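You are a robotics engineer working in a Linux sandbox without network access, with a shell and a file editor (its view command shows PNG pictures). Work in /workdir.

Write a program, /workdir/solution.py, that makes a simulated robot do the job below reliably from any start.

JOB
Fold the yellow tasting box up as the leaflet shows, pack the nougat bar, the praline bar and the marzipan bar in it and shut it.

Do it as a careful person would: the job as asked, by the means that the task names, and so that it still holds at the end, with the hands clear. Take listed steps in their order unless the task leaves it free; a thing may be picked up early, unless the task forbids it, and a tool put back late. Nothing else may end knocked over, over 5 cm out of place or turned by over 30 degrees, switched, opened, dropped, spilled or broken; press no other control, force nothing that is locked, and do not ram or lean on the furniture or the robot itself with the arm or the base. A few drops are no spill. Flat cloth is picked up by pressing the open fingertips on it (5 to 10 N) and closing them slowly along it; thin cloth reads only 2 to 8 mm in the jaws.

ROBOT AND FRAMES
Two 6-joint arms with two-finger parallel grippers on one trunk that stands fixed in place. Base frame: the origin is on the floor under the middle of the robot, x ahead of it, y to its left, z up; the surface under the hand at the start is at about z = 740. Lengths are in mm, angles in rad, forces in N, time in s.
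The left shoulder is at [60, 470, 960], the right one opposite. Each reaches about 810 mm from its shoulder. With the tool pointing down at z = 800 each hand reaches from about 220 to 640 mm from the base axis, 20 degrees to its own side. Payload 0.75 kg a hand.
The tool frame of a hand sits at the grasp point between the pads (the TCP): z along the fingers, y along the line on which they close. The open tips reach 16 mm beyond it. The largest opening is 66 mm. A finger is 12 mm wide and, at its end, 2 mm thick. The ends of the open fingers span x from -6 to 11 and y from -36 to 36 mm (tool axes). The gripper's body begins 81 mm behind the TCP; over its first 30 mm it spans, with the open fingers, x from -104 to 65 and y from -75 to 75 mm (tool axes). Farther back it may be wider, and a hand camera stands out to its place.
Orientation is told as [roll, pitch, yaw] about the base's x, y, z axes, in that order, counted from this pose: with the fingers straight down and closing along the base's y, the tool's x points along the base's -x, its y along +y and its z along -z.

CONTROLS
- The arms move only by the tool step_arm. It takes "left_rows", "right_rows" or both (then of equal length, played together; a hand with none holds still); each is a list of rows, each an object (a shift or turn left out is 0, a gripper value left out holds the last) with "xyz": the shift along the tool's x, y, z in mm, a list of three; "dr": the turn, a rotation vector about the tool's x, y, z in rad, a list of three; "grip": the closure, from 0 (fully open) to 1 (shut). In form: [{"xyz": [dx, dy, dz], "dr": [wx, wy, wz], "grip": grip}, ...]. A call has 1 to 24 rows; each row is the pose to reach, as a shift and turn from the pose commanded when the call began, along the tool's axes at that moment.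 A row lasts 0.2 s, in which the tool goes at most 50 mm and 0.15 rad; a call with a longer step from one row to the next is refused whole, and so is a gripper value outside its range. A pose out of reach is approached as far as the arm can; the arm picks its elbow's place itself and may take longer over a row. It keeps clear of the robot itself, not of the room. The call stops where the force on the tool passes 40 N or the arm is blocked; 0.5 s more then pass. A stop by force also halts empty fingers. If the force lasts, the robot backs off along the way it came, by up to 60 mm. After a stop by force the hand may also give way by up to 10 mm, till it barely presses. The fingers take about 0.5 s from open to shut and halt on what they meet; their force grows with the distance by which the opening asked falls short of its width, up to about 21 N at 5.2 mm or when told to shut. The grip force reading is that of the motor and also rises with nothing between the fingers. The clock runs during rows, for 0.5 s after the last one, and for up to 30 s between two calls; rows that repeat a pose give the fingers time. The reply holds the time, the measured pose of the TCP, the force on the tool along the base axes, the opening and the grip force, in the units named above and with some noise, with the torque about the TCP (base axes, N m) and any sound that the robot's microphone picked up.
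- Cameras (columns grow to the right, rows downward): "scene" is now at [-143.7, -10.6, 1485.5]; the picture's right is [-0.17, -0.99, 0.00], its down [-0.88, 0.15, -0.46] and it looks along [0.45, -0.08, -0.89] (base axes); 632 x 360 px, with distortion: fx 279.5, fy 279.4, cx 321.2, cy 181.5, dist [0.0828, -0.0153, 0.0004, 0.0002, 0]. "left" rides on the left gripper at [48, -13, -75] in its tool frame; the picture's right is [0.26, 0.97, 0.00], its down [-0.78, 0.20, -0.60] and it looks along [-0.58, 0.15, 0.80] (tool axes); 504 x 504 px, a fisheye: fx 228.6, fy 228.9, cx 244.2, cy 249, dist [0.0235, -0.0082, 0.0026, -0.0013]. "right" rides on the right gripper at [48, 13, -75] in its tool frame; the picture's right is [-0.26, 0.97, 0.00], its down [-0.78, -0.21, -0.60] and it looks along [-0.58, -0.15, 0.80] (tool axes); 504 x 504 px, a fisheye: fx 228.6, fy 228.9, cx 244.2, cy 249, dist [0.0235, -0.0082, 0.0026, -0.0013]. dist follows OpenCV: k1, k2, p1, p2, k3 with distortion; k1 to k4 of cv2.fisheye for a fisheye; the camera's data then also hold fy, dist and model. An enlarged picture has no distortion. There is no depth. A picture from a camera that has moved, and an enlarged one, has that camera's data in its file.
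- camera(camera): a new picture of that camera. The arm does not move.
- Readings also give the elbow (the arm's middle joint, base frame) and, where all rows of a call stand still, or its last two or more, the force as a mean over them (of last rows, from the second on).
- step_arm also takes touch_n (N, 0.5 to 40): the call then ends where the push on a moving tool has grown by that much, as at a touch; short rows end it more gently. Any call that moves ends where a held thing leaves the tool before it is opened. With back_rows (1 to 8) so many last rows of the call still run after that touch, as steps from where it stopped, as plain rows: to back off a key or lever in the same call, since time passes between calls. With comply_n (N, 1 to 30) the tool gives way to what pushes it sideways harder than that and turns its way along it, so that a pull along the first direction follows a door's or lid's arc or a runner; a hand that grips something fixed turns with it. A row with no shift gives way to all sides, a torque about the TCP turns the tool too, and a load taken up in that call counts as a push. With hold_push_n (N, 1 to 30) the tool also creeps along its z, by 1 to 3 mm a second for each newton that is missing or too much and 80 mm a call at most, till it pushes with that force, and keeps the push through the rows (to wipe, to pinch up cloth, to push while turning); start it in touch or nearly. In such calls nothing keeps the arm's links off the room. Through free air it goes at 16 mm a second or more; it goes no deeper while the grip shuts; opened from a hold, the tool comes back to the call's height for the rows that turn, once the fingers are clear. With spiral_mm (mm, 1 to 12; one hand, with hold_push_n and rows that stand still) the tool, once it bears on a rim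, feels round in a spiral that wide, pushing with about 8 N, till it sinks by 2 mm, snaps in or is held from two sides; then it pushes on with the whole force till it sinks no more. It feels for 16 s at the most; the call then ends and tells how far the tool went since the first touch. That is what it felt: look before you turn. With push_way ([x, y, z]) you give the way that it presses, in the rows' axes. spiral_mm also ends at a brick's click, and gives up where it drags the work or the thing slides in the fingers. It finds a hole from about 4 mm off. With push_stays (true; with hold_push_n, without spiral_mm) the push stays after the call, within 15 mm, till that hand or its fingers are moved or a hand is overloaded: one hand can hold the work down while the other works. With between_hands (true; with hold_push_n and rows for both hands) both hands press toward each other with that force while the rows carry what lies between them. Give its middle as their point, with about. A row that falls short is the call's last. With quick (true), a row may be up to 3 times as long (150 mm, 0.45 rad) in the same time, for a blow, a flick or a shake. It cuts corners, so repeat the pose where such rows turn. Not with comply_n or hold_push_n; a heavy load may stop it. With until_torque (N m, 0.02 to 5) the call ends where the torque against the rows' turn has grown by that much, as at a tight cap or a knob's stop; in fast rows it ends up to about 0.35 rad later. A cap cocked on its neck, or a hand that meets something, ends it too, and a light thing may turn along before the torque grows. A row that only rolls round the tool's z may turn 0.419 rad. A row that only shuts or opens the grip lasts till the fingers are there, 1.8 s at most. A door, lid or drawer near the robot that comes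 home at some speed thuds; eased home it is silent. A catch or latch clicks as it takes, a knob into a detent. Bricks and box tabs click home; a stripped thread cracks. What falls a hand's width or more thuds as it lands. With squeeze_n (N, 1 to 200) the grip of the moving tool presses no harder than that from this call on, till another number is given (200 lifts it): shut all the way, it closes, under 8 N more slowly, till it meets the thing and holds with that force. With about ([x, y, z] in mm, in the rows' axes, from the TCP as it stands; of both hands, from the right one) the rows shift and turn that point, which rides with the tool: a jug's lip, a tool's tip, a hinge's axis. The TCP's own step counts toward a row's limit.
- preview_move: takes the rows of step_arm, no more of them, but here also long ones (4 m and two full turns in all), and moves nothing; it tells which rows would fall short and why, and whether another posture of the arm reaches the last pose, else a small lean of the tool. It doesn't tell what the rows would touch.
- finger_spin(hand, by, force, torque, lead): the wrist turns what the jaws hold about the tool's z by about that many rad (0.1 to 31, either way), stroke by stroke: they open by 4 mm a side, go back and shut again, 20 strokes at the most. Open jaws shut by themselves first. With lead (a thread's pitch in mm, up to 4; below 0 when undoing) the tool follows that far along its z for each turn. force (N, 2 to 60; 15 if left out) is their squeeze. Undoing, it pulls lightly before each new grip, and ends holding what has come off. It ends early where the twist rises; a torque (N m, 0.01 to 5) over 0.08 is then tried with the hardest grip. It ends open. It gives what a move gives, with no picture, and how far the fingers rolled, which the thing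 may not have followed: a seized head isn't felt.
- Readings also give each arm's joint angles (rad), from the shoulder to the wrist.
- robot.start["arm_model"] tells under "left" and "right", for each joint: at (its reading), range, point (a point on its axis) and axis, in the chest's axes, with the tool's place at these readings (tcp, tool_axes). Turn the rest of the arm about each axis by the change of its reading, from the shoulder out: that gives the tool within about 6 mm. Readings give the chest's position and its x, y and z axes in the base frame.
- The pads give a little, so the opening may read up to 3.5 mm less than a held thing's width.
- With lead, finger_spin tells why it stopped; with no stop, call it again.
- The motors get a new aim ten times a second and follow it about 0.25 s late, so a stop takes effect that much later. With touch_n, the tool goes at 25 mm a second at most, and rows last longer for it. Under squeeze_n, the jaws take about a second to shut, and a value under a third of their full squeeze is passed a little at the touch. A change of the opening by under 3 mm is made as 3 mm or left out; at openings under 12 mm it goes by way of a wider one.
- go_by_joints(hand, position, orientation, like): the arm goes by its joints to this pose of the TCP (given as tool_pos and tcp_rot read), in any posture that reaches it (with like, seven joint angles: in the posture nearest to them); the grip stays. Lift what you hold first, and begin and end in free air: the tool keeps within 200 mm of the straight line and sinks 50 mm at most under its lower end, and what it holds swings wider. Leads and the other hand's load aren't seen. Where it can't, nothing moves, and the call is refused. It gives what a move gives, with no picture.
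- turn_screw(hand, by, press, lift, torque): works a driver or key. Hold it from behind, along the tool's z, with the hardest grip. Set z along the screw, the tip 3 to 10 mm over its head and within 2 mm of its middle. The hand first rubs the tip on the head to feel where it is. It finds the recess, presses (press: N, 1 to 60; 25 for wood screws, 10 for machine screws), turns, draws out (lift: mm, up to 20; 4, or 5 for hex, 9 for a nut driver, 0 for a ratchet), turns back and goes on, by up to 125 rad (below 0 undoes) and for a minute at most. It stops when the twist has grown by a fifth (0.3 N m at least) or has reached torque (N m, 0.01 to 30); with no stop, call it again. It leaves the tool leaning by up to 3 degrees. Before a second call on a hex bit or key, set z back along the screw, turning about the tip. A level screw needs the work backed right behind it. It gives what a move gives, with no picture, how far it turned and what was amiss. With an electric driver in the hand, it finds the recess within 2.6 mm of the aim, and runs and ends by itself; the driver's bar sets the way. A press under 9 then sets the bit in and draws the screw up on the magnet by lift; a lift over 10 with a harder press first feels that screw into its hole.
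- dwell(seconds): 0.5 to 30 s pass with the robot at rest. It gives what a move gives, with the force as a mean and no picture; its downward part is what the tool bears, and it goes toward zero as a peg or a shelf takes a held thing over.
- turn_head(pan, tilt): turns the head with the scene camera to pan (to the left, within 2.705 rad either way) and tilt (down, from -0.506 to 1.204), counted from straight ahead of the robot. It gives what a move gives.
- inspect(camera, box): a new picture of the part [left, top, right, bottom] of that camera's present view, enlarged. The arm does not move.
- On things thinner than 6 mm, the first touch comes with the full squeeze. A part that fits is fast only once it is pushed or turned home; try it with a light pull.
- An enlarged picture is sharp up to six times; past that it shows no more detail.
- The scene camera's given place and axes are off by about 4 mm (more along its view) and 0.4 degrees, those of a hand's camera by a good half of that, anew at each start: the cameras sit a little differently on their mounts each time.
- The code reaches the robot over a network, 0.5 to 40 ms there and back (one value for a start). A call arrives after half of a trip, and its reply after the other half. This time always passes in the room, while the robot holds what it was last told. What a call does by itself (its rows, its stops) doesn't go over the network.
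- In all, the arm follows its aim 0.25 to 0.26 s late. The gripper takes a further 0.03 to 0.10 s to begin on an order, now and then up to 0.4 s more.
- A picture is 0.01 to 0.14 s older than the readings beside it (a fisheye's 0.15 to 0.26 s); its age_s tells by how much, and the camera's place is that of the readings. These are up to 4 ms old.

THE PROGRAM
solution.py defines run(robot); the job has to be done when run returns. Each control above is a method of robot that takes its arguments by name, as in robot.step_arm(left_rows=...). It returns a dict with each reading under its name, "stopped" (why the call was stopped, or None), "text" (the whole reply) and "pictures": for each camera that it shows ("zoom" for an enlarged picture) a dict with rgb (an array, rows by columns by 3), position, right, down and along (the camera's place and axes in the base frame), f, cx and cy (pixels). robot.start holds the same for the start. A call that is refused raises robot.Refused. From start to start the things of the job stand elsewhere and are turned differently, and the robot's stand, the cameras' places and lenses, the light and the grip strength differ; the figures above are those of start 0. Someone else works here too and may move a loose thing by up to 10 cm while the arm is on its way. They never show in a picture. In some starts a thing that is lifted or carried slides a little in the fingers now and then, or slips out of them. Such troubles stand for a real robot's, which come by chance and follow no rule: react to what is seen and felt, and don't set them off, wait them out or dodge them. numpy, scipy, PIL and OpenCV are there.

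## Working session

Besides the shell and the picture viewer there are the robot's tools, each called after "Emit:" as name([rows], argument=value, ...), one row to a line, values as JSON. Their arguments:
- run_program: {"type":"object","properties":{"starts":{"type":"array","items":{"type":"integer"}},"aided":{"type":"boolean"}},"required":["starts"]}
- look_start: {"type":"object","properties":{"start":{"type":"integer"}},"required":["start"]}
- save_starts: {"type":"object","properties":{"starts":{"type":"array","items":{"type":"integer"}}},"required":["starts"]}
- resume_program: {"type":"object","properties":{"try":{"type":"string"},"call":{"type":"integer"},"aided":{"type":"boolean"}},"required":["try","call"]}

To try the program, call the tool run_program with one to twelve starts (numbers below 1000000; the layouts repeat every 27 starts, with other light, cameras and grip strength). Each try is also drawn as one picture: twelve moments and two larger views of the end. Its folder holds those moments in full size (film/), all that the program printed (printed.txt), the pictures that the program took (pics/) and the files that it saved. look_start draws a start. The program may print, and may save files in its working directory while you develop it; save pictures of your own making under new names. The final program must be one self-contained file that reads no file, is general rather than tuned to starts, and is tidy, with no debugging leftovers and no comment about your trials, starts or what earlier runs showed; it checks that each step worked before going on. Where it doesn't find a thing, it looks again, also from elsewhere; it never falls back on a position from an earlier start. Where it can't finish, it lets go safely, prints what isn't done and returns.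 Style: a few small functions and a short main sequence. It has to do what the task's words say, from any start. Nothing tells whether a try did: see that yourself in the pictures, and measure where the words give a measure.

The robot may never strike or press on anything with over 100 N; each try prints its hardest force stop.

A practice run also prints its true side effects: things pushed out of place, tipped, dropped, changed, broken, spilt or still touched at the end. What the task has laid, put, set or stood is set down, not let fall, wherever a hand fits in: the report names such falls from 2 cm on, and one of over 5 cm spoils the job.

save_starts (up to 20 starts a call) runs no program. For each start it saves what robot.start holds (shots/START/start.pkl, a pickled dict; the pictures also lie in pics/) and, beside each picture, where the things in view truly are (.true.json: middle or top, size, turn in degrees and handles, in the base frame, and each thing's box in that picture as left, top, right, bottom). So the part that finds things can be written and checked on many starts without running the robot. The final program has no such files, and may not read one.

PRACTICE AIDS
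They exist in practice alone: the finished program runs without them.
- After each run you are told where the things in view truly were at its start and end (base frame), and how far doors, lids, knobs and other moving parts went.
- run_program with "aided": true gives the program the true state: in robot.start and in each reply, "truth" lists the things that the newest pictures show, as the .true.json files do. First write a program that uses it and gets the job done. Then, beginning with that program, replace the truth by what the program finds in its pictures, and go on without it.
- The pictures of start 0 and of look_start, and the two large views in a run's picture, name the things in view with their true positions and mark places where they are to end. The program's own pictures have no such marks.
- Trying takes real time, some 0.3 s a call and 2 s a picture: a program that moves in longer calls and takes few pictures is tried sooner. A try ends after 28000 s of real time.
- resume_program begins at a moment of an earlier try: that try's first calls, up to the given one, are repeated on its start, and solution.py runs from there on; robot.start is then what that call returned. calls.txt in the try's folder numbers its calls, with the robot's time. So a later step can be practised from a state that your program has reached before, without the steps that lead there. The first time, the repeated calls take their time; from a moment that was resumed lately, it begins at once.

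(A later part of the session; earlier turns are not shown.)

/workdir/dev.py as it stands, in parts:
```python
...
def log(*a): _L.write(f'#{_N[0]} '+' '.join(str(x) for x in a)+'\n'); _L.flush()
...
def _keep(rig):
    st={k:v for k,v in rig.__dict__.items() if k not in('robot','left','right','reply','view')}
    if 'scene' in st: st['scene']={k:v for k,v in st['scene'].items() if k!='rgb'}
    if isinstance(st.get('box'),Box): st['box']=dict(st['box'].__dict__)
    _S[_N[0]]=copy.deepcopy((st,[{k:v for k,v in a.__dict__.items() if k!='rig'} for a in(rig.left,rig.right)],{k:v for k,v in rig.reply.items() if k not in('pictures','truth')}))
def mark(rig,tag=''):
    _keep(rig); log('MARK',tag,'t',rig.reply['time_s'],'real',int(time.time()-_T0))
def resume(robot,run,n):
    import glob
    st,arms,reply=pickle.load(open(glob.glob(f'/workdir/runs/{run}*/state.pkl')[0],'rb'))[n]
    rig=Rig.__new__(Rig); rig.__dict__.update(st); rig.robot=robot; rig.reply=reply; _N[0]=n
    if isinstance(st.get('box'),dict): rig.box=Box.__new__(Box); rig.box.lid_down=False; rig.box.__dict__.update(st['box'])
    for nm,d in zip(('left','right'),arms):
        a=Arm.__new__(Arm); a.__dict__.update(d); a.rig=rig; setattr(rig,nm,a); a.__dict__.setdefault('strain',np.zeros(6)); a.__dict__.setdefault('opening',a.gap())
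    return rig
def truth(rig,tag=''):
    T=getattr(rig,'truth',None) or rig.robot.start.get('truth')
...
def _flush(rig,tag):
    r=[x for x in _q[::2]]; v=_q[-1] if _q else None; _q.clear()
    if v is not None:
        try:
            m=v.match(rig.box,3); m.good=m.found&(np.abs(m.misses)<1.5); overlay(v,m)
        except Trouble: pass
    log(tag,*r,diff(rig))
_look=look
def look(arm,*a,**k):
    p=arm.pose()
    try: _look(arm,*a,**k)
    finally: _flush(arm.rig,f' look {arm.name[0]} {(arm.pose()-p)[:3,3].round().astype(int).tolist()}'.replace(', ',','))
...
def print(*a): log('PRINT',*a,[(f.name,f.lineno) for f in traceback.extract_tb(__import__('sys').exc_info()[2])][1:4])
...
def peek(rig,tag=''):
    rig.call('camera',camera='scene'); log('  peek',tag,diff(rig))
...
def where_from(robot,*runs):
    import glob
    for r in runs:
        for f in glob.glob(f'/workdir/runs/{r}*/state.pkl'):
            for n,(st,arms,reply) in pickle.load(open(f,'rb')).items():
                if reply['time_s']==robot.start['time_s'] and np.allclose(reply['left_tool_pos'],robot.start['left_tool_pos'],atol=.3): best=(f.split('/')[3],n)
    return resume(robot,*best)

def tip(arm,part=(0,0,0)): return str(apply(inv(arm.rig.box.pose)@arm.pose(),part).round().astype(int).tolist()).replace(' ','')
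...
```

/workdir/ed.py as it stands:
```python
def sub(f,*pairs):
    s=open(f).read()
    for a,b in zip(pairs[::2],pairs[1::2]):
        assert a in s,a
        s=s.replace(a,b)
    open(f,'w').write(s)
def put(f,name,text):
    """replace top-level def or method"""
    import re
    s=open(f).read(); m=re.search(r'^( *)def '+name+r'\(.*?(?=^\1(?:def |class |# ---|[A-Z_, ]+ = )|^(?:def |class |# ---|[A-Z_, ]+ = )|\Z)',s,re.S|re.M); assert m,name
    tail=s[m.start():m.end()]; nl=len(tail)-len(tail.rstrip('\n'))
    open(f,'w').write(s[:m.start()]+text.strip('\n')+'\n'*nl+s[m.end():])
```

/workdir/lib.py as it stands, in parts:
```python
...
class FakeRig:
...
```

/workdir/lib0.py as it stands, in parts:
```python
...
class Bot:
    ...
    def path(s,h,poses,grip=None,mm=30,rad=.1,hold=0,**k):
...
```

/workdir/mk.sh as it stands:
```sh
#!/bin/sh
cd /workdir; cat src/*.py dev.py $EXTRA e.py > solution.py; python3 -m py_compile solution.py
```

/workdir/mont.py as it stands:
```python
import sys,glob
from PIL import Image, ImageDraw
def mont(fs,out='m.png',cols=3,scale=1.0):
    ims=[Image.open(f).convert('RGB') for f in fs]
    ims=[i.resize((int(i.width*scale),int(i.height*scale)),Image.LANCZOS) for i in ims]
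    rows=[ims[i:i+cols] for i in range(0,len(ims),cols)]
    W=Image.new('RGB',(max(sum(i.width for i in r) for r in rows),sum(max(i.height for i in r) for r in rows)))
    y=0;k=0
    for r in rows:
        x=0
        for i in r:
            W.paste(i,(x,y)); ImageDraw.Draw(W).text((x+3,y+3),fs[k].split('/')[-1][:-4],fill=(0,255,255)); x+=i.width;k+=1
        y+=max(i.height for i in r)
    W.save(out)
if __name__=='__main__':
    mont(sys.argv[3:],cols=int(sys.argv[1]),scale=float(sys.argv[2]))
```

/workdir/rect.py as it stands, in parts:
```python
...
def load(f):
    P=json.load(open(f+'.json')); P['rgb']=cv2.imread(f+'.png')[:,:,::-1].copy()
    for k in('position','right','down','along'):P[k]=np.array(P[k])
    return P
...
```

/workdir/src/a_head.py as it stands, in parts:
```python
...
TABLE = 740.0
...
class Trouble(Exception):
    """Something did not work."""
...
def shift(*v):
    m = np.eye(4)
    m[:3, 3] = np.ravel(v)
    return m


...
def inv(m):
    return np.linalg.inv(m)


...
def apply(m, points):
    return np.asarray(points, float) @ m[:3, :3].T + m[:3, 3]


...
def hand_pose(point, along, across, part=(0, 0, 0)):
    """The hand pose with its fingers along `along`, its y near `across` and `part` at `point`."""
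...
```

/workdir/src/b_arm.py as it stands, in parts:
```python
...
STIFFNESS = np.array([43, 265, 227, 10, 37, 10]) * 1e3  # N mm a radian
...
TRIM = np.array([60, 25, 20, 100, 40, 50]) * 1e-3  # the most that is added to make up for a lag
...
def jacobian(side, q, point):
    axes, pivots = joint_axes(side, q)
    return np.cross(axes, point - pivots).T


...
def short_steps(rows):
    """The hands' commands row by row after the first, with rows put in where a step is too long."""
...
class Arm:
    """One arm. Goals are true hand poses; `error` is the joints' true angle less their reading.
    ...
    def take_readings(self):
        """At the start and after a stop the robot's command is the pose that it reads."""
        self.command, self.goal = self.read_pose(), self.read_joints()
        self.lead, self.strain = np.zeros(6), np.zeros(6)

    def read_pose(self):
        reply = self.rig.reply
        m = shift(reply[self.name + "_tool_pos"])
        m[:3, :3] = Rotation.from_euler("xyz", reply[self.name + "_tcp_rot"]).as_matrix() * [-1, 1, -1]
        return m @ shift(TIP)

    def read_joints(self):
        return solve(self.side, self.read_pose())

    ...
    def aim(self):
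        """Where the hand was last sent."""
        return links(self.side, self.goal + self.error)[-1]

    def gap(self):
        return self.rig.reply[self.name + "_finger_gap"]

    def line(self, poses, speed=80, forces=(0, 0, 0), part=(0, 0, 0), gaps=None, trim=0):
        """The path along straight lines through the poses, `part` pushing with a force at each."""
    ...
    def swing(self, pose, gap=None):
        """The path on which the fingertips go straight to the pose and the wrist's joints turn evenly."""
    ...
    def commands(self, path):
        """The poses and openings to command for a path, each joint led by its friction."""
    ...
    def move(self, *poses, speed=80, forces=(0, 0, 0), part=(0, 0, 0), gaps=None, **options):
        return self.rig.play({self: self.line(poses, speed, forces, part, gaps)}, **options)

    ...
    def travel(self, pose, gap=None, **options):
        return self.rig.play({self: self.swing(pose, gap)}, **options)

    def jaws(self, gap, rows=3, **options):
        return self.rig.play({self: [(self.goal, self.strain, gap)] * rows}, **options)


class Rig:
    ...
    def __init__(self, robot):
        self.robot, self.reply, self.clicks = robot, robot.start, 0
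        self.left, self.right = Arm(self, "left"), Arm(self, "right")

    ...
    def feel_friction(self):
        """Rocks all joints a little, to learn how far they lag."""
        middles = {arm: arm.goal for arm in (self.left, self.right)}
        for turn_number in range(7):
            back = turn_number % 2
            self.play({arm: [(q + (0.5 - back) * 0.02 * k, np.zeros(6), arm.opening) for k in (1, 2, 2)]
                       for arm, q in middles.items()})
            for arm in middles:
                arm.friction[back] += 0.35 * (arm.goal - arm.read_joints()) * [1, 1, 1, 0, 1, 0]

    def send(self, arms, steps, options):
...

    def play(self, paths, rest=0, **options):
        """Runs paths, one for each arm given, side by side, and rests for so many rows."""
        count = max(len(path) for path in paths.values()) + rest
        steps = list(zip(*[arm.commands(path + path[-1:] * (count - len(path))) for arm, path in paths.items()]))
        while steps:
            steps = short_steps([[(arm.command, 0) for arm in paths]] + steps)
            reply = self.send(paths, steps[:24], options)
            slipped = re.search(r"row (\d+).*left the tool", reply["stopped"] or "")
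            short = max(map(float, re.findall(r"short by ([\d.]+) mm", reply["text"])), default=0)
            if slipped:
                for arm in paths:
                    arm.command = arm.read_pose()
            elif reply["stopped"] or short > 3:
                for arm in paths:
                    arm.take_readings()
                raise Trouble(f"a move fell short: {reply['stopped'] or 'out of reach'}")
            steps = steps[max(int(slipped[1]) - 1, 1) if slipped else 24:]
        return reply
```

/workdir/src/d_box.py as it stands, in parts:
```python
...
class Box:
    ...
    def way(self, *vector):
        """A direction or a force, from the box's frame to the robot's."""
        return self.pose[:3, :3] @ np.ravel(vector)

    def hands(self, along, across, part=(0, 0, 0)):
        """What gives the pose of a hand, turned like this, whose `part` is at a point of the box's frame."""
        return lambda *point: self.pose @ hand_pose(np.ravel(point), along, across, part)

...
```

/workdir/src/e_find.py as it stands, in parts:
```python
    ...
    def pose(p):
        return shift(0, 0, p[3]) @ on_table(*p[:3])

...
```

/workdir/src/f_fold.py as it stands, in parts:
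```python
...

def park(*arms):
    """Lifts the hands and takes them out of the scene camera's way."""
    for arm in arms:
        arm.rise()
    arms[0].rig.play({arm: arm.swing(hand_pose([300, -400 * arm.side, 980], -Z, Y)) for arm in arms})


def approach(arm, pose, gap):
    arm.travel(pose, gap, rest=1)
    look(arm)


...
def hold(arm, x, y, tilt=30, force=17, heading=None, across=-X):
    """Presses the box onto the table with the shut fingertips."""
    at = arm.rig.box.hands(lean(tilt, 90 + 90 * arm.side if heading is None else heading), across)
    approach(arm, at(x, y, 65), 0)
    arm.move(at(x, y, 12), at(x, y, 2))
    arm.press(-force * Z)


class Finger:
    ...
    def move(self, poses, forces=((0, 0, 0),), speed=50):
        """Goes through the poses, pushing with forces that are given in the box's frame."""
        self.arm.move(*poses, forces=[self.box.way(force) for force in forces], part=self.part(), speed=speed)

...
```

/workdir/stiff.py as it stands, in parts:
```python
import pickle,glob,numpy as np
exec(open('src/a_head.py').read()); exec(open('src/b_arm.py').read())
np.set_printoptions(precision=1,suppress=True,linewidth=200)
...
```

```bash
cd /workdir && grep -n "def roll_front" -A40 x.py | head -120; python3 - <<'E'
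import json,glob
f=sorted(glob.glob('shots/0/pics/*scene*.true.json')+glob.glob('shots/0/*scene*.true.json'))
print(f)
T=json.load(open(f[0]))
T=T['things'] if isinstance(T,dict) else T
for t in T: print(t)
E
```

```text
63:def roll_front(arm,x=35):
64-    rig=arm.rig; R=rig.box.pose[:3,:3]
65-    J=lambda a,b:jaw_pose(rig,x,a,b,arm.side)
66-    H=lambda y,z:rig.box.pose@hand_pose([x,y,z],lean(30,90),-Y*arm.side)
67-    rise(arm,85); arm.travel(H(-118,90),gap=0); arm.move(H(-118,56),rest=1); look(arm)
68-    for steps in ([((-75,58),(-100,31),(0,.5,0)),((-41,58),(-65,30),(0,1.5,0))],[((-33,45),(-65,27),(0,1,-1)),((-34,31),(-65,24),(0,.5,-2))],[((-42,20),(-64,20),(0,0,-2))]):
69-        P=[J(a,b) for a,b,f in steps]
70-        arm.move(*[p for p,g in P],gaps=[g for p,g in P],forces=[R@f for a,b,f in steps],speed=50); show(arm,rig.box.pose,'roll'); see(rig)
71-    p,g=J((-53.5,18),(-63,18)); arm.move(p,p,gaps=[10,0],rest=3); show(arm,rig.box.pose,'pinch'); see(rig)
72-    arm.jaws(30); see(rig,'open'); rise(arm,90); arm.nudge(0,-90,0); see(rig,'free')
73-TRIM=np.array([0.06,0.025,0.02,0.1,0.04,0.05])
74-def track(arm,poses,gaps,speed=50,each=None):
75-    trim=np.zeros(6)
76-    for i,(p,g) in enumerate(zip(poses,gaps)):
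77-        arm.strain=arm.strain-trim; path=arm.line([p],speed,gaps=g); arm.strain=arm.strain+trim
78-        arm.rig.play({arm:[(q,s+trim,o) for q,s,o in path]})
79-        if each: each(i)
80-        new=np.clip(trim+0.7*(arm.goal-arm.read_joints()),-TRIM,TRIM); arm.strain=arm.strain-trim+new; trim=new
81:def roll_front(arm,x=35):
82-    rig=arm.rig; R=rig.box.pose[:3,:3]
83-    H=lambda y,z,g:rig.box.pose@hand_pose([x,y,z],-Z,-Y*arm.side,[0,-g/2*arm.side,0])
84-    rise(arm,90); arm.travel(H(-125,95,36),gap=36); arm.move(H(-125,52,36),rest=1); look(arm)
85-    W=[(-105,57,36),(-90,66,36),(-72,70,36),(-56,69,36),(-47,63,36),(-41,55,36),(-37.5,46,36),(-37,37,35),(-38,30,32),(-40,24,28),(-44,19,22),(-49,17,15),(-53,17,10),(-58,17,0)]
86-    def each(i):
87-        show(arm,rig.box.pose,'A',[0,-arm.gap()/2*arm.side,0])
88-        if i>1: see(rig)
89-    track(arm,[H(*w) for w in W],[w[2] for w in W],each=each)
90-    arm.move(arm.aim(),gaps=30,rest=2); see(rig,'open'); rise(arm,90); arm.nudge(0,-90,0); see(rig,'free')
91-def fold_wing(arm,y=165,r=22,top=160,wait=8):
92-    rig=arm.rig; s=arm.side; F=[0,-33.5*s,0]; name=arm.name+' lid wing'; R=rig.box.pose[:3,:3]
93-    H=lambda x,z:rig.box.pose@hand_pose([s*x,y,z],lean(50,90+90*s),-X,F)
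94-    an=np.radians([20,45,70,95,120,140,top])
95-    arm.move(*[H(76+r*np.cos(a)+1.5*np.sin(a),1.5+r*np.sin(a)-1.5*np.cos(a)) for a in an],forces=[R@[-s*np.sin(a),0,np.cos(a)]*f for a,f in zip(an,(1,1.5,2,2,2.5,3,3))],part=F)
96-    rig.call('dwell',seconds=wait); show(arm,rig.box.pose,'over',F); see(rig,'over',up=60)
97-    arm.move(H(66,28),H(85,42),H(110,60)); see(rig,'free',up=60); rig.box.angles[name]=88
98-def under(arm,y,x):
99-    rig=arm.rig; s=arm.side; F=[0,-33.5*s,0]
100-    H=lambda x,z:rig.box.pose@hand_pose([s*x,y,z],lean(50,90+90*s),-X,F)
101-    arm.travel(H(140,50),gap=66); arm.move(H(135,12),rest=1); look(arm)
102-    arm.move(H(128,1),H(x,1),forces=[0,0,-1],part=F,speed=50); show(arm,rig.box.pose,'under',F)
103-    return H
104-def back_off(arm,d=70,gap=None): arm.move(arm.aim(),shift(0,0,10)@arm.aim()@shift(0,0,-d),speed=120,gaps=gap)
105-def follow(arm,name,grip,angles,speed=100,rest=0,pull=0):
106-    box=arm.rig.box; old={k:box.angles[k] for k in angles}; poses=[]; fs=[]
107-    n=int(max(abs(angles[k]-old[k]) for k in angles)/15)+1
108-    for t in np.arange(1,n+1)/n:
109-        box.angles.update({k:old[k]+t*(angles[k]-old[k]) for k in angles}); poses.append(box.frames()[name]@grip); fs.append(box.frames()['lid'][:3,1]*pull)
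110-    arm.move(*poses,speed=speed,rest=rest,forces=fs)
111-def seel(rig,tag=''):
112-    zoom(rig,apply(rig.box.pose,[0,90,80]),75); return truth(rig,tag)
113-def squeeze_flap(arm):
114-    rig=arm.rig; s=arm.side; Lf=rig.box.frames()['lid']
115-    def H(a,roll,r=20,x=50,wide=0):
116-        a,p=np.radians([a,roll]); u=np.array([0,np.sin(p),np.cos(p)]); v=np.array([0,-np.cos(p),np.sin(p)])
117-        Bc=np.array([s*x,211.6+r*np.cos(a)+1.5*np.sin(a),1.5+r*np.sin(a)-1.5*np.cos(a)])-9.3*v; g=(Bc[2]+14*np.sin(p))/np.cos(p)
118-        return Lf@hand_pose(Bc-u*g/2,-s*X,-s*u),g+wide
119-    p,g=H(65,30,x=130,wide=20); arm.move(p,gaps=g,rest=1); look(arm,8,6); Lf=rig.box.frames()['lid']; a0=rig.box.angles['lid flap']
120-    for steps in ([H(a0-12,30,wide=16)],[H(a0,30),H(110,30)],[H(140,20,22)],[H(165,10,25)]):
121-        arm.move(*[p for p,g in steps],gaps=[g for p,g in steps],speed=60,rest=2); show(arm,Lf,'sq'); seel(rig)
['shots/0/pics/000_scene.true.json']
{'name': 'yellow tasting box', 'centre': [451.0, 51.0, 741.0], 'size': [163.0, 123.0, 3.0], 'yaw': -165.0, 'tilt': 0, 'foot_top_z': [740.0, 743.0], 'box': [248, 106, 301, 156]}
{'name': 'nougat bar', 'centre': [348.0, -268.0, 750.0], 'size': [36.0, 64.0, 20.0], 'yaw': -109.0, 'tilt': 0, 'foot_top_z': [740.0, 760.0], 'box': [368, 130, 382, 151]}
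{'name': 'yellow tasting box inside', 'top': [451.0, 49.0, 743.0], 'size': [136.0, 86.0], 'yaw': -165.0}
{'name': 'praline bar', 'centre': [462.0, -299.0, 750.0], 'size': [36.0, 64.0, 20.0], 'yaw': -160.0, 'tilt': 0, 'foot_top_z': [740.0, 760.0], 'box': [364, 102, 387, 120]}
{'name': 'marzipan bar', 'centre': [493.0, 418.0, 750.0], 'size': [36.0, 64.0, 20.0], 'yaw': -143.0, 'tilt': 0, 'foot_top_z': [740.0, 760.0], 'box': [142, 123, 169, 144]}
{'name': 'yellow tasting box inner wall', 'centre': [418.0, 170.0, 741.0], 'handles': [[415.0, 180.0, 741.0]], 'moves': 'turns', 'axis': [0.96, 0.26, 0.0], 'pivot': [423.0, 152.0, 741.0], 'now': 0.0, 'shut_open': [90.0, 0.0], 'box': [225, 124, 250, 164]}
{'name': 'yellow tasting box wall top', 'centre': [424.0, 149.0, 741.0], 'moves': 'turns', 'axis': [0.96, 0.26, 0.0], 'pivot': [425.0, 146.0, 741.0], 'now': -0.0, 'shut_open': [90.0, 0.0], 'box': [235, 123, 252, 160]}
{'name': 'yellow tasting box front wall', 'centre': [429.0, 128.0, 741.0], 'moves': 'turns', 'axis': [0.96, 0.26, 0.0], 'pivot': [434.0, 110.0, 741.0], 'now': -0.0, 'shut_open': [90.0, 0.0], 'box': [236, 118, 264, 161]}
{'name': 'yellow tasting box right back ear', 'centre': [375.0, -52.0, 741.0], 'handles': [[383.0, -66.0, 741.0]], 'moves': 'turns', 'axis': [-0.96, -0.26, 0.0], 'pivot': [369.0, -32.0, 741.0], 'now': 0.0, 'shut_open': [90.0, 0.0], 'box': [300, 138, 315, 151]}
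{'name': 'yellow tasting box right lid wing', 'centre': [405.0, -125.0, 741.0], 'handles': [[400.0, -135.0, 741.0]], 'moves': 'turns', 'axis': [-0.26, 0.96, 0.0], 'pivot': [418.0, -120.0, 741.0], 'now': 0.0, 'shut_open': [90.0, 0.0], 'box': [312, 126, 340, 140]}
{'name': 'yellow tasting box right front ear', 'centre': [333.0, 102.0, 741.0], 'handles': [[332.0, 120.0, 741.0]], 'moves': 'turns', 'axis': [0.96, 0.26, 0.0], 'pivot': [338.0, 80.0, 741.0], 'now': -0.0, 'shut_open': [90.0, 0.0], 'box': [251, 156, 269, 167]}
{'name': 'yellow tasting box right side', 'centre': [354.0, 24.0, 741.0], 'moves': 'turns', 'axis': [-0.26, 0.96, 0.0], 'pivot': [372.0, 29.0, 741.0], 'now': 0.0, 'shut_open': [90.0, 0.0], 'box': [265, 143, 304, 165]}
{'name': 'yellow tasting box left front ear', 'centre': [526.0, 155.0, 741.0], 'handles': [[514.0, 169.0, 741.0]], 'moves': 'turns', 'axis': [0.96, 0.26, 0.0], 'pivot': [532.0, 133.0, 741.0], 'now': 0.0, 'shut_open': [90.0, 0.0], 'box': [232, 111, 248, 122]}
{'name': 'yellow tasting box lid', 'centre': [492.0, -99.0, 741.0], 'moves': 'turns', 'axis': [-0.96, -0.26, 0.0], 'pivot': [477.0, -45.0, 741.0], 'now': -0.0, 'shut_open': [90.0, 0.0], 'box': [292, 94, 341, 137]}
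{'name': 'yellow tasting box back wall', 'centre': [472.0, -27.0, 741.0], 'moves': 'turns', 'axis': [-0.96, -0.26, 0.0], 'pivot': [467.0, -9.0, 741.0], 'now': -0.0, 'shut_open': [90.0, 0.0], 'box': [281, 103, 311, 142]}
{'name': 'yellow tasting box lid flap', 'centre': [510.0, -167.0, 741.0], 'handles': [[512.0, -174.0, 741.0]], 'moves': 'turns', 'axis': [-0.96, -0.26, 0.0], 'pivot': [507.0, -153.0, 741.0], 'now': 0.0, 'shut_open': [90.0, 0.0], 'box': [322, 94, 347, 124]}
```

```bash
cd /workdir
cat > t.py <<'E'
from lib import *
for run,a,b in (('069_start0',246,259),('069_start4',277,289)):
    for n in range(a,b):
        r=FakeRig(run,n); x=r.right; q=x.read_joints(); part=-x.gap()/2*Y
        p=apply(x.pose(),part); J=jacobian(x.side,q+x.error,p)
        tau=(x.goal+x.strain-q)*STIFFNESS; w=1/np.array([100,4000,1500,30,150,30])
        F=np.linalg.lstsq(J.T*w[:,None],tau*w,rcond=None)[0]
        print(n,apply(inv(r.box.pose),p),'aim',apply(inv(r.box.pose)@x.aim(),-x.opening/2*Y),'F',r.box.pose[:3,:3].T@F,'lag',(x.goal-q)*1e3,'trim',x.strain*1e3)
E
python3 t.py; grep -h "A right\|TRUE" runs/035*/log.txt | cut -c1-150 | head -40
```

```text
246 [  36.1 -107.1   56.8] aim [  35. -105.   57.] F [-0.2  0.3 -4.8] lag [-4.7  3.2 -7.3  5.8  0.6 -4. ] trim [0. 0. 0. 0. 0. 0.]
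247 [ 35.3 -90.   62.7] aim [ 35. -90.  63.] F [-0.7  0.4 -2. ] lag [ 1.5 -1.6  2.3 -2.9 -3.1 -2.2] trim [-3.3  2.2 -5.1  4.1  0.4 -2.8]
248 [ 35.3 -72.2  65.3] aim [ 35. -72.  67.] F [ 0.2 -0.1 -0.5] lag [ 0.2 -0.7 -4.7 -0.5  5.7  1. ] trim [-2.3  1.1 -3.5  2.  -1.8 -4.4]
249 [ 35.  -56.5  64.4] aim [ 35. -56.  66.] F [-0.6  0.4 -1.5] lag [ 0.1 -6.6  7.3 -1.8 -6.4  2.8] trim [-2.1  0.6 -6.8  1.7  2.2 -3.7]
250 [ 34.5 -49.3  62.1] aim [ 35. -47.  62.] F [-1.4  1.1 -4. ] lag [ -2.6  -3.7   7.6  -2.3 -10.4   3.7] trim [-2.1 -4.  -1.6  0.4 -2.3 -1.7]
251 [ 33.  -41.3  57.7] aim [ 35. -41.  55.] F [-1.8  1.5 -6.9] lag [-2.1  0.6  7.8  1.4 -2.6 -5.2] trim [-3.8 -6.6  3.7 -1.2 -9.5  0.9]
252 [ 30.7 -35.8  52.2] aim [ 35.  -37.5  46. ] F [-0.1  0.5 -4.5] lag [ 0.2 11.3 -1.3 -1.1 15.3 -5.5] trim [ -5.3  -6.1   9.2  -0.2 -11.3  -2.8]
253 [ 30.8 -33.6  46. ] aim [ 35. -37.  37.] F [ 1.6 -0.5 -3.4] lag [ 1.1 16.8 -2.5  1.4 13.1  6.1] trim [-5.2  1.7  8.3 -1.  -0.6 -6.6]
254 [ 30.7 -33.8  41.5] aim [ 35. -38.  30.] F [ 1.3 -0.4 -5.6] lag [ 2.7 15.3  9.2  2.5  1.1  3.4] trim [-4.4 13.5  6.5  0.   8.6 -2.3]
255 [ 30.6 -35.8  38.4] aim [ 35. -40.  24.] F [ 1.4 -0.5 -6.8] lag [ 2.  23.6  2.9  1.2  1.6  1.5] trim [-2.5 24.2 12.9  1.8  9.3  0. ]
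256 [ 42.1 -42.9   8.2] aim [ 35. -44.  19.] F [ 1.7 -1.2 -1.4] lag [  4.5 -13.  -12.7   6.2   4.   -4.8] trim [-1.1 25.  15.   2.6 10.5  1.1]
257 [ 41.6 -48.6   5.9] aim [ 35. -49.  17.] F [ 0.2 -0.6 -0.5] lag [  5.  -21.1   2.6   0.9 -10.5   1.6] trim [ 2.1 15.9  6.   6.9 13.2 -2.3]
258 [ 40.9 -51.3   5.7] aim [ 35. -53.  17.] F [-0.7 -0.3  1.6] lag [  4.4 -21.4   2.5   0.1  -7.4  -4.9] trim [ 5.6  1.2  7.8  7.5  5.9 -1.2]
277 [  39.  -107.2   61.9] aim [  35. -105.   57.] F [-2.5  1.7 -8.1] lag [ -2.5  15.1 -10.9  10.4 -13.1 -10.4] trim [0. 0. 0. 0. 0. 0.]
278 [ 31.4 -91.   65.4] aim [ 35. -90.  63.] F [-0.9  1.  -8.1] lag [-4.6  4.2  0.6 -0.6  8.3 -1.7] trim [-1.7 10.6 -7.6  7.3 -9.2 -7.3]
279 [ 35.6 -72.5  62.2] aim [ 35. -72.  67.] F [ 0.2  0.1 -3.9] lag [ 0.7 -7.3 -3.1 -1.2  6.9  5.2] trim [-5.  13.5 -7.2  6.9 -3.4 -8.4]
280 [ 35.9 -57.7  60.5] aim [ 35. -56.  66.] F [-0.1  0.3 -4. ] lag [ -0.5 -11.2   2.   -1.6  -3.    6.1] trim [-4.5  8.4 -9.4  6.1  1.5 -4.8]
281 [ 36.2 -50.8  58.9] aim [ 35. -47.  62.] F [-1.5  1.7 -6.6] lag [ -2.5  -6.9   2.7  -2.2 -12.3  -1.6] trim [-4.8  0.6 -8.   5.  -0.6 -0.6]
282 [ 33.8 -40.7  56.5] aim [ 35. -41.  55.] F [-1.7  1.9 -7.4] lag [ 0.1 -0.8  6.8 -0.7 -2.  -4.9] trim [-6.6 -4.3 -6.   3.4 -9.2 -1.7]
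283 [ 32.3 -34.   51.3] aim [ 35.  -37.5  46. ] F [-0.7  0.9 -6.6] lag [ 1.9  6.8  4.9  1.5  8.4 -0.3] trim [ -6.5  -4.8  -1.3   3.  -10.6  -5.1]
284 [ 32.3 -30.6  44.7] aim [ 35. -37.  37.] F [ 0.9 -0.7 -5.5] lag [ 3.3 13.4 -0.2  5.8 15.8  4.1] trim [-5.2 -0.   2.2  4.  -4.8 -5.3]
285 [ 32.3 -30.7  43.6] aim [ 35. -38.  30.] F [ 0.8 -0.8 -8.9] lag [ 3.5 21.5  5.   8.9  3.6  5. ] trim [-2.8  9.4  2.   8.1  6.3 -2.4]
286 [ 32.2 -30.8  42.5] aim [ 35. -40.  24.] F [  0.3  -0.8 -12.1] lag [ 6.2 28.9  8.2  9.5 -1.3  4.2] trim [-0.4 24.4  5.5 14.3  8.8  1.1]
287 [ 31.9 -30.9  41.5] aim [ 35. -44.  19.] F [  0.1  -1.3 -12.5] lag [11.  35.1 10.2  9.6  1.8  0.5] trim [ 4.  25.  11.3 21.   7.8  4.1]
288 [ 32.5 -31.5  42. ] aim [ 35. -49.  17.] F [  0.2  -2.5 -12.6] lag [17.3 37.3 14.9 12.7  3.9  4. ] trim [11.7 25.  18.4 27.7  9.1  4.4]
#213   TRUE  428,-3,-91 LBE=86 LS=80 IW=2 WT=13 FW=47 LFE=87 RFE=84 RBE=88 RS=80
#214 A right at [  37.3 -106.2   58.7] aim [  35.  -105.4   57. ] gap 35.2
#215 A right at [ 35.6 -88.1  64.9] aim [ 35.  -90.3  66. ] gap 35.4
#216 A right at [ 34.8 -73.2  66.8] aim [ 35.  -72.3  70. ] gap 35.5
#217   TRUE  428,-3,-91 LBE=86 IW=5 LS=80 WT=20 RFE=86 FW=75 LFE=87 RBE=88 RS=80
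#218 A right at [ 34.6 -57.9  67.4] aim [ 35.  -56.3  69. ] gap 35.4
#219   TRUE  428,-3,-91 LBE=86 IW=5 LS=80 WT=20 RFE=88 FW=86 LFE=88 RS=80 RBE=88
#220 A right at [ 34.3 -48.2  65.8] aim [ 35.  -47.3  63. ] gap 35.3
#221   TRUE  428,-3,-91 LBE=86 IW=7 WT=25 LS=80 RFE=94 FW=91 LFE=94 RS=80 RBE=88
#222 A right at [ 32.5 -39.2  59. ] aim [ 35.  -41.5  55. ] gap 35.0
#223   TRUE  428,-3,-91 LBE=86 IW=12 WT=38 LS=79 RFE=111 FW=94 LFE=110 RS=80 RBE=88
#224 A right at [ 30.9 -34.8  52.6] aim [ 35.  -37.7  46. ] gap 35.6
#225   TRUE  428,-3,-91 LBE=86 IW=12 WT=53 LS=79 RFE=111 FW=94 LFE=110 RS=80 RBE=88
#226 A right at [ 31.4 -33.1  45.2] aim [ 35.  -36.7  37. ] gap 35.6
#227   TRUE  428,-3,-91 LBE=86 WT=54 IW=30 RFE=107 FW=93 LS=80 RS=80 LFE=108 RBE=88
#228 A right at [ 31.4 -34.5  40.3] aim [ 35.  -38.2  30. ] gap 31.6
#229   TRUE  428,-3,-91 LBE=86 WT=45 IW=56 RFE=103 FW=93 LS=80 RS=80 LFE=104 RBE=88
#230 A right at [ 33.2 -37.5  29.8] aim [ 35.  -39.8  24. ] gap 28.3
#231   TRUE  428,-3,-91 WT=40 LBE=86 IW=92 RFE=94 FW=91 LS=81 RS=81 LFE=94 RBE=88
#232 A right at [ 36.  -40.1  23.2] aim [ 35.  -43.6  19. ] gap 22.9
#233   TRUE  428,-3,-91 RFE=90 LBE=86 WT=41 IW=103 FW=89 LS=82 RS=82 LFE=90 RBE=88
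#234 A right at [ 36.1 -44.3  20.7] aim [ 35.  -47.4  17. ] gap 18.2
#235   TRUE  428,-3,-91 RFE=89 LBE=86 WT=44 IW=110 FW=89 LS=84 RS=84 LFE=89 RBE=88
#236 A right at [ 36.  -48.7  19.9] aim [ 35.  -51.3  17. ] gap 13.4
#237   TRUE  428,-3,-91 RFE=89 LBE=86 WT=50 IW=115 FW=89 LS=85 RS=85 LFE=89 RBE=88
#238 A right at [ 35.8 -54.2  19.2] aim [ 35. -54.  17.] gap 7.9
#239   TRUE  428,-3,-91 RFE=90 LBE=86 WT=57 IW=122 FW=91 LS=86 RS=86 LFE=90 RBE=88
#241   TRUE open 428,-3,-91 LBE=86 RFE=89 IW=96 WT=41 FW=84 LS=86 RS=86 LFE=89 RBE=88
#244   TRUE free 428,-3,-91 LBE=86 LS=83 LFE=87 RFE=84 RS=83 RBE=88 FW=52 IW=65 WT=28
```

```bash
cd /workdir && cat > t.py <<'E'
from ed import *
put('src/b_arm.py','play','''
    def play(self, paths, rest=0, **options):
        """Runs paths, one for each arm given, side by side, and rests for so many rows."""
        arms, count = list(paths), max(len(path) for path in paths.values()) + rest
        steps = list(zip(*[arm.commands(path + path[-1:] * (count - len(path))) for arm, path in paths.items()]))
        while steps:
            steps = short_steps([[(arm.command, 0) for arm in arms]] + steps)
            reply = self.send(arms, steps[:24], options)
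            slipped = re.search(r"row (\\d+).*left the tool", reply["stopped"] or "")
            short = max(map(float, re.findall(r"short by ([\\d.]+) mm", reply["text"])), default=0)
            if slipped:
                idle = [arm for arm in self.arms if arm not in arms]
                steps, arms = [step + [(arm.command, arm.opening) for arm in idle] for step in steps], arms + idle
                for arm in arms:
                    arm.command = arm.read_pose()
            elif reply["stopped"] or short > 3:
                for arm in self.arms if reply["stopped"] else arms:
                    arm.take_readings()
                raise Trouble(f"a move fell short: {reply['stopped'] or 'out of reach'}")
            steps = steps[max(int(slipped[1]) - 1, 1) if slipped else 24:]
''')
sub('src/b_arm.py','self.left, self.right = Arm(self, "left"), Arm(self, "right")','self.arms = self.left, self.right = Arm(self, "left"), Arm(self, "right")',
 'middles = {arm: arm.goal for arm in (self.left, self.right)}','middles = {arm: arm.goal for arm in self.arms}',
 'return self.rig.play','self.rig.play')
put('src/f_fold.py','park','''
def park(*arms):
    """Lifts the hands together and takes them out of the scene camera's way."""
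    rig, lift = arms[0].rig, max(0, TABLE + 90 - min(arm.aim()[2, 3] for arm in arms))
    rig.play({arm: arm.line([arm.aim(), shift(0, 0, np.clip(TABLE + 200 - arm.aim()[2, 3], 0, lift)) @ arm.aim()], 120)
              for arm in arms})
    rig.play({arm: arm.swing(hand_pose([300, -400 * arm.side, 980], -Z, Y)) for arm in arms})
''')
sub('dev.py',"not in('robot','left','right','reply','view')","not in('robot','left','right','arms','reply','view')","    return rig\ndef truth","    rig.arms=rig.left,rig.right\n    return rig\ndef truth")
E
python3 t.py
cat > e.py <<'E'
def trk(arm,steps,at,pk=True):
    trim=np.zeros(6); box=arm.rig.box
    for y,z,g,fy,fz in steps:
        arm.rig.play({arm:arm.line([at(y,z,g)],50,box.way(0,fy,fz),-g/2*Y,gaps=g,trim=trim)})
        trim=np.clip(trim+0.5*(arm.goal-arm.read_joints()),-TRIM,TRIM)
        if pk: peek(arm.rig,f'{y},{z}>'+tip(arm,-arm.gap()/2*Y))
def experiment(robot):
    rig=where_from(robot,'069'); box,left,right=rig.box,rig.left,rig.right
    global diff
    def diff(rig):
        T=rig.truth; T=T['things'] if isinstance(T,dict) else T
        A={short(t['name'].replace('yellow tasting box','').strip()):t['now'] for t in T if 'now' in t}
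        return ' '.join(f"{k}={A[k]:.0f}" for k in('FW','WT','IW','RFE','RS') if k in A)
    hold(left,-38,28)
    at=lambda y,z,g: box.hands(-Z,-Y,-g/2*Y)(35,y,z)
    right.travel(at(-125,95,36),36); right.move(at(-125,54,36),rest=1); look(right,8)
    trk(right,[(-105,57,36,0,-1),(-90,65,36,.5,0),(-72,69,36,1.5,0),(-56,69,36,2,0),(-47,63,36,2,-1),(-42,55,36,1,-3),(-40,46,36,0,-5),(-42,42,36,-1,-5)],at)
    right.move(at(-50,60,36),at(-75,63,36),at(-95,58,36),rest=1); peek(rig,'back')
    trk(right,[(-78,58,36,0,0),(-60,60,36,1.5,0),(-47,55,36,2,-1.5),(-40,46,36,1,-3),(-38,37,35,-1,-5),(-39,30,32,-2,-5),(-41,24,28,-2,-3),(-44,19,22,0,0),(-49,17,15,0,0),(-53,17,10,0,0),(-58,17,0,0,0)],at)
    right.jaws(0,squeeze_n=8); peek(rig,'pinched'); mark(rig)
E
./mk.sh
```

```text
(no output)
```

Emit:
resume_program(try="069_start4", call=269, aided=true)

```text
start 4: the program ran to its end; ended at 422 s after 7 calls; force stops 0; side effects: tasting is still touched; picture: runs/070_start4/film.png
truly, at the start (base frame, mm): yellow tasting box middle [478.0, -55.0, 741.0], turned 7.0 degrees; nougat bar middle [370.0, -277.0, 750.0], turned 1.0 degrees; yellow tasting box inside top [478.0, -53.0, 743.0], turned 7.0 degrees; praline bar middle [570.0, -272.0, 750.0], turned -176.0 degrees; marzipan bar middle [487.0, 314.0, 750.0], turned -165.0 degrees; yellow tasting box left lid wing middle [369.0, 91.0, 741.0], turned to 0.0 degrees (shut 90.0, open 0.0); yellow tasting box left back ear middle [369.0, 12.0, 741.0], turned to 0.0 degrees (shut 90.0, open 0.0); yellow tasting box inner wall middle [493.0, -178.0, 741.0], turned to 0.0 degrees (shut 90.0, open 0.0); yellow tasting box lid middle [459.0, 99.0, 741.0], turned to -0.0 degrees (shut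 90.0, open 0.0); yellow tasting box lid flap middle [450.0, 169.0, 741.0], turned to 0.0 degrees (shut 90.0, open 0.0); yellow tasting box wall top middle [490.0, -156.0, 741.0], turned to -0.0 degrees (shut 90.0, open 0.0); yellow tasting box left front ear middle [389.0, -147.0, 741.0], turned to 0.0 degrees (shut 90.0, open 0.0); yellow tasting box front wall middle [488.0, -135.0, 741.0], turned to -0.0 degrees (shut 90.0, open 0.0); yellow tasting box back wall middle [468.0, 25.0, 741.0], turned to -0.0 degrees (shut 90.0, open 0.0); yellow tasting box left side middle [378.0, -67.0, 741.0], turned to 0.0 degrees (shut 90.0, open 0.0); yellow tasting box right lid wing middle [548.0, 113.0, 741.0], turned to 0.0 degrees (shut 90.0, open 0.0)
truly, at the end (base frame, mm): yellow tasting box middle [427.0, 9.0, 741.0], turned -86.0 degrees; nougat bar middle [370.0, -277.0, 750.0], turned 1.0 degrees; yellow tasting box inside top [429.0, 10.0, 743.0], turned -86.0 degrees; praline bar middle [570.0, -272.0, 750.0], turned -176.0 degrees; marzipan bar middle [487.0, 314.0, 750.0], turned -165.0 degrees; yellow tasting box left back ear middle [483.0, 76.0, 763.0], turned to 83.8 degrees (shut 90.0, open 0.0); yellow tasting box left side middle [422.0, 93.0, 760.0], turned to 81.7 degrees (shut 90.0, open 0.0); yellow tasting box inner wall middle [324.0, 3.0, 788.0], turned to 1.3 degrees (shut 90.0, open 0.0); yellow tasting box back wall middle [507.0, 15.0, 742.0], turned to 0.1 degrees (shut 90.0, open 0.0); yellow tasting box wall top middle [338.0, 4.0, 771.0], turned to 1.3 degrees (shut 90.0, open 0.0); yellow tasting box left front ear middle [363.0, 67.0, 763.0], turned to 85.7 degrees (shut 90.0, open 0.0); yellow tasting box front wall middle [353.0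, 5.0, 755.0], turned to 47.4 degrees (shut 90.0, open 0.0); yellow tasting box right front ear middle [370.0, -57.0, 763.0], turned to 82.9 degrees (shut 90.0, open 0.0); yellow tasting box right back ear middle [492.0, -50.0, 763.0], turned to 83.6 degrees (shut 90.0, open 0.0); yellow tasting box right side middle [433.0, -75.0, 760.0], turned to 80.4 degrees (shut 90.0, open 0.0); yellow tasting box lid middle [582.0, 19.0, 742.0], turned to -0.1 degrees (shut 90.0, open 0.0)
truly, parts that move: yellow tasting box left lid wing turns from 90 (shut) to 0 (open) degrees: 0 at the start, 0 to 4.4 on the way, 1.4 at the end; yellow tasting box left back ear turns from 90 (shut) to 0 (open) degrees: 0 at the start, -17.7 to 148.2 on the way, 83.8 at the end; yellow tasting box inner wall turns from 90 (shut) to 0 (open) degrees: 0 at the start, 0 to 9.5 on the way, 1.3 at the end; yellow tasting box lid turns from 90 (shut) to 0 (open) degrees: -0 at the start, -0.2 to 0.3 on the way, -0.1 at the end; yellow tasting box lid flap turns from 90 (shut) to 0 (open) degrees: 0 at the start, 0 to 0.1 on the way, 0.1 at the end; yellow tasting box wall top turns from 90 (shut) to 0 (open) degrees: -0 at the start, -0.1 to 11 on the way, 1.3 at the end; yellow tasting box left front ear turns from 90 (shut) to 0 (open) degrees: 0 at the start, -17.7 to 152 on the way, 85.7 at the end; yellow tasting box front wall turns from 90 (shut) to 0 (open) degrees: -0 at the start, -0.1 to 92.3 on the way, 47.4 at the end
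```

```bash
cd /workdir && cat runs/070*/log.txt | cut -c1-300
```

```text
#271  look l [-3,-3,-1] 0.05 FW=48 WT=1 IW=1 RFE=83 RS=80
#273   held (-38, 28) [-37,29,6]
#276  look r [0,0,0] 0.64 FW=47 WT=1 IW=1 RFE=83 RS=80
#276 EXC [('experiment', 1460), ('look', 1405), ('look', 686)] Trouble('the box is not as it was')
```

```bash
cd /workdir && python3 mont.py 3 1 runs/070*/v271.jpg runs/070*/v276.jpg runs/069_start4/v276.jpg; ls runs/070*/pics | tail
```

```text
309_zoom.json
309_zoom.png
311_left.json
311_left.png
316_right.json
316_right.png
```

View /workdir/m.png

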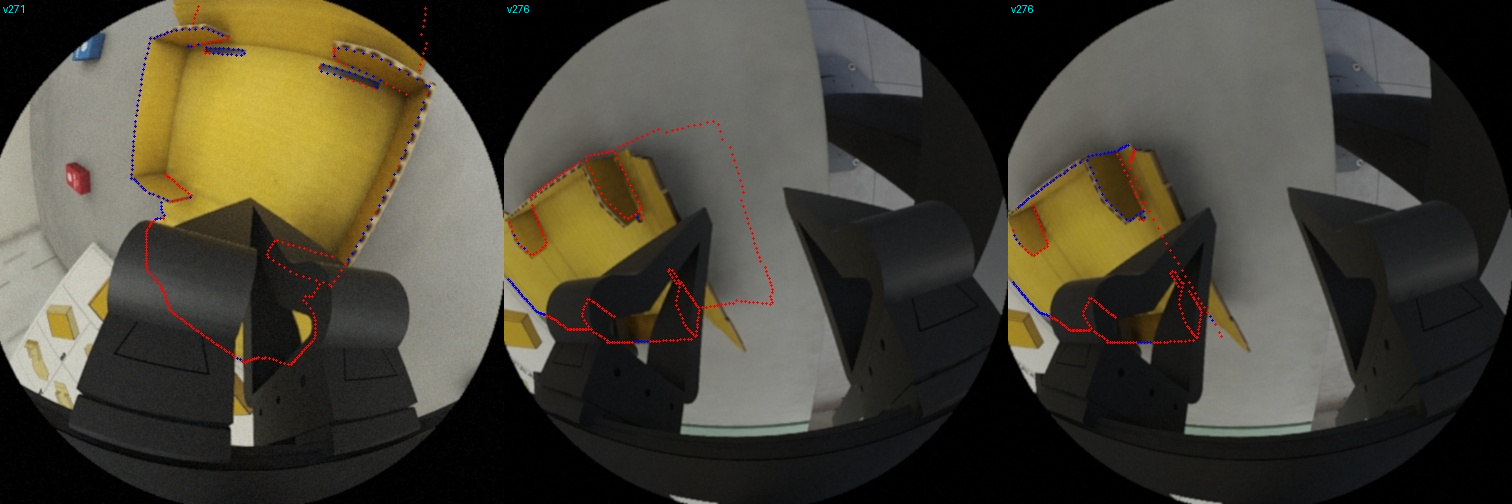

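```bash
cd /workdir && python3 - <<'E'
from ed import *
sub('dev.py',"    log(tag,*r,diff(rig))","    log(tag,*r,diff(rig)); _keep(rig)")
sub('e.py',"    hold(left,-38,28)","    box.angles.update({'front wall':48,'wall top':2}); hold(left,-38,28)",
"right.travel(at(-125,95,36),36); right.move(at(-125,54,36),rest=1); look(right,8)","approach(right,at(-55,95,36),36); right.move(at(-130,95,36),at(-130,54,36),rest=1)")
E
./mk.sh
```

```text
(no output)
```

Emit:
resume_program(try="069_start4", call=269, aided=true)

```text
start 4: the program ran to its end; ended at 441 s after 40 calls; force stops 1, the hardest at 40 N; side effects: tasting is still touched; tasting roll is still touched; picture: runs/071_start4/film.png
truly, at the start (base frame, mm): yellow tasting box middle [478.0, -55.0, 741.0], turned 7.0 degrees; nougat bar middle [370.0, -277.0, 750.0], turned 1.0 degrees; yellow tasting box inside top [478.0, -53.0, 743.0], turned 7.0 degrees; praline bar middle [570.0, -272.0, 750.0], turned -176.0 degrees; marzipan bar middle [487.0, 314.0, 750.0], turned -165.0 degrees; yellow tasting box left lid wing middle [369.0, 91.0, 741.0], turned to 0.0 degrees (shut 90.0, open 0.0); yellow tasting box left back ear middle [369.0, 12.0, 741.0], turned to 0.0 degrees (shut 90.0, open 0.0); yellow tasting box inner wall middle [493.0, -178.0, 741.0], turned to 0.0 degrees (shut 90.0, open 0.0); yellow tasting box lid middle [459.0, 99.0, 741.0], turned to -0.0 degrees (shut 90.0, open 0.0); yellow tasting box lid flap middle [450.0, 169.0, 741.0], turned to 0.0 degrees (shut 90.0, open 0.0); yellow tasting box wall top middle [490.0, -156.0, 741.0], turned to -0.0 degrees (shut 90.0, open 0.0); yellow tasting box left front ear middle [389.0, -147.0, 741.0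], turned to 0.0 degrees (shut 90.0, open 0.0); yellow tasting box front wall middle [488.0, -135.0, 741.0], turned to -0.0 degrees (shut 90.0, open 0.0); yellow tasting box back wall middle [468.0, 25.0, 741.0], turned to -0.0 degrees (shut 90.0, open 0.0); yellow tasting box left side middle [378.0, -67.0, 741.0], turned to 0.0 degrees (shut 90.0, open 0.0); yellow tasting box right lid wing middle [548.0, 113.0, 741.0], turned to 0.0 degrees (shut 90.0, open 0.0)
truly, at the end (base frame, mm): yellow tasting box middle [429.0, 12.0, 741.0], turned -86.0 degrees; nougat bar middle [370.0, -277.0, 750.0], turned 1.0 degrees; yellow tasting box inside top [430.0, 12.0, 743.0], turned -86.0 degrees; praline bar middle [570.0, -272.0, 750.0], turned -176.0 degrees; marzipan bar middle [487.0, 314.0, 750.0], turned -165.0 degrees; yellow tasting box wall top middle [389.0, 9.0, 775.0], turned to 12.5 degrees (shut 90.0, open 0.0); yellow tasting box inner wall middle [405.0, 10.0, 790.0], turned to 1.5 degrees (shut 90.0, open 0.0); yellow tasting box front wall middle [377.0, 8.0, 757.0], turned to 122.4 degrees (shut 90.0, open 0.0); yellow tasting box left back ear middle [483.0, 94.0, 769.0], turned to 83.8 degrees (shut 90.0, open 0.0); yellow tasting box left side middle [422.0, 106.0, 755.0], turned to 47.2 degrees (shut 90.0, open 0.0); yellow tasting box back wall middle [509.0, 17.0, 742.0], turned to 0.1 degrees (shut 90.0, open 0.0); yellow tasting box right front ear middle [398.0, -79.0, 760.0], turned to 160.7 degrees (shut 90.0, open 0.0); yellow tasting box left front ear middle [386.0, 98.0, 760.0], turned to 160.8 degrees (shut 90.0, open 0.0); yellow tasting box right side middle [435.0, -82.0, 755.0], turned to 47.1 degrees (shut 90.0, open 0.0); yellow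 tasting box right back ear middle [494.0, -62.0, 769.0], turned to 83.6 degrees (shut 90.0, open 0.0); yellow tasting box lid middle [583.0, 23.0, 742.0], turned to -0.1 degrees (shut 90.0, open 0.0)
truly, parts that move: yellow tasting box left lid wing turns from 90 (shut) to 0 (open) degrees: 0 at the start, 0 to 1.4 on the way, 1.4 at the end; yellow tasting box left back ear turns from 90 (shut) to 0 (open) degrees: 0 at the start, 0 to 83.8 on the way, 83.8 at the end; yellow tasting box inner wall turns from 90 (shut) to 0 (open) degrees: 0 at the start, 0 to 10.5 on the way, 1.5 at the end; yellow tasting box lid turns from 90 (shut) to 0 (open) degrees: -0 at the start, -0.2 to -0 on the way, -0.1 at the end; yellow tasting box lid flap turns from 90 (shut) to 0 (open) degrees: 0 at the start, 0 to 0 on the way, 0 at the end; yellow tasting box wall top turns from 90 (shut) to 0 (open) degrees: -0 at the start, -0 to 16.8 on the way, 12.5 at the end; yellow tasting box left front ear turns from 90 (shut) to 0 (open) degrees: 0 at the start, 0 to 160.8 on the way, 160.8 at the end; yellow tasting box front wall turns from 90 (shut) to 0 (open) degrees: -0 at the start, -0 to 122.4 on the way, 122.4 at the end
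```

```bash
cd /workdir && cat runs/071*/log.txt | cut -c1-300
```

```text
#271  look l [-3,-3,-1] 0.04 FW=48 WT=1 IW=1 RFE=83 RS=80
#273   held (-38, 28) [-38,29,6]
#275  look r [-3,-1,4] 0.06 FW=48 WT=1 IW=1 RFE=83 RS=80
#278   peek -105,57>[39,-110,62] FW=59 WT=1 IW=1 RFE=83 RS=80
#280   peek -90,65>[35,-86,65] FW=76 WT=5 IW=4 RFE=86 RS=80
#282   peek -72,69>[39,-64,65] FW=91 WT=6 IW=5 RFE=91 RS=80
#284   peek -56,69>[40,-53,64] FW=94 WT=11 IW=9 RFE=110 RS=79
#286   peek -47,63>[39,-45,62] FW=100 WT=15 IW=10 RFE=146 RS=76
#288   peek -42,55>[31,-46,56] FW=102 WT=16 IW=10 RFE=147 RS=74
#290   peek -40,46>[26,-51,47] FW=104 WT=14 IW=4 RFE=151 RS=71
#292   peek -42,42>[25,-52,44] FW=105 WT=9 IW=2 RFE=150 RS=69
#294   peek back FW=73 WT=6 IW=3 RFE=87 RS=68
#296   peek -78,58>[38,-78,57] FW=84 WT=6 IW=3 RFE=87 RS=68
#298   peek -60,60>[40,-54,58] FW=97 WT=9 IW=5 RFE=108 RS=68
#300   peek -47,55>[40,-43,54] FW=107 WT=15 IW=7 RFE=148 RS=67
#302   peek -40,46>[32,-44,49] FW=109 WT=17 IW=8 RFE=152 RS=65
#304   peek -38,37>[28,-48,43] FW=110 WT=10 IW=2 RFE=152 RS=63
#306   peek -39,30>[28,-45,42] FW=113 WT=11 IW=2 RFE=154 RS=58
#308   peek -41,24>[28,-43,41] FW=117 WT=13 IW=2 RFE=160 RS=55
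#309 EXC [('experiment', 1463), ('trk', 1448), ('play', 323)] Trouble('a move fell short: stopped in row 2 (right hand): the force on the tool passed its limit at 40 N (the readings are from after the stop); the commanded pose is now the measured one')
```

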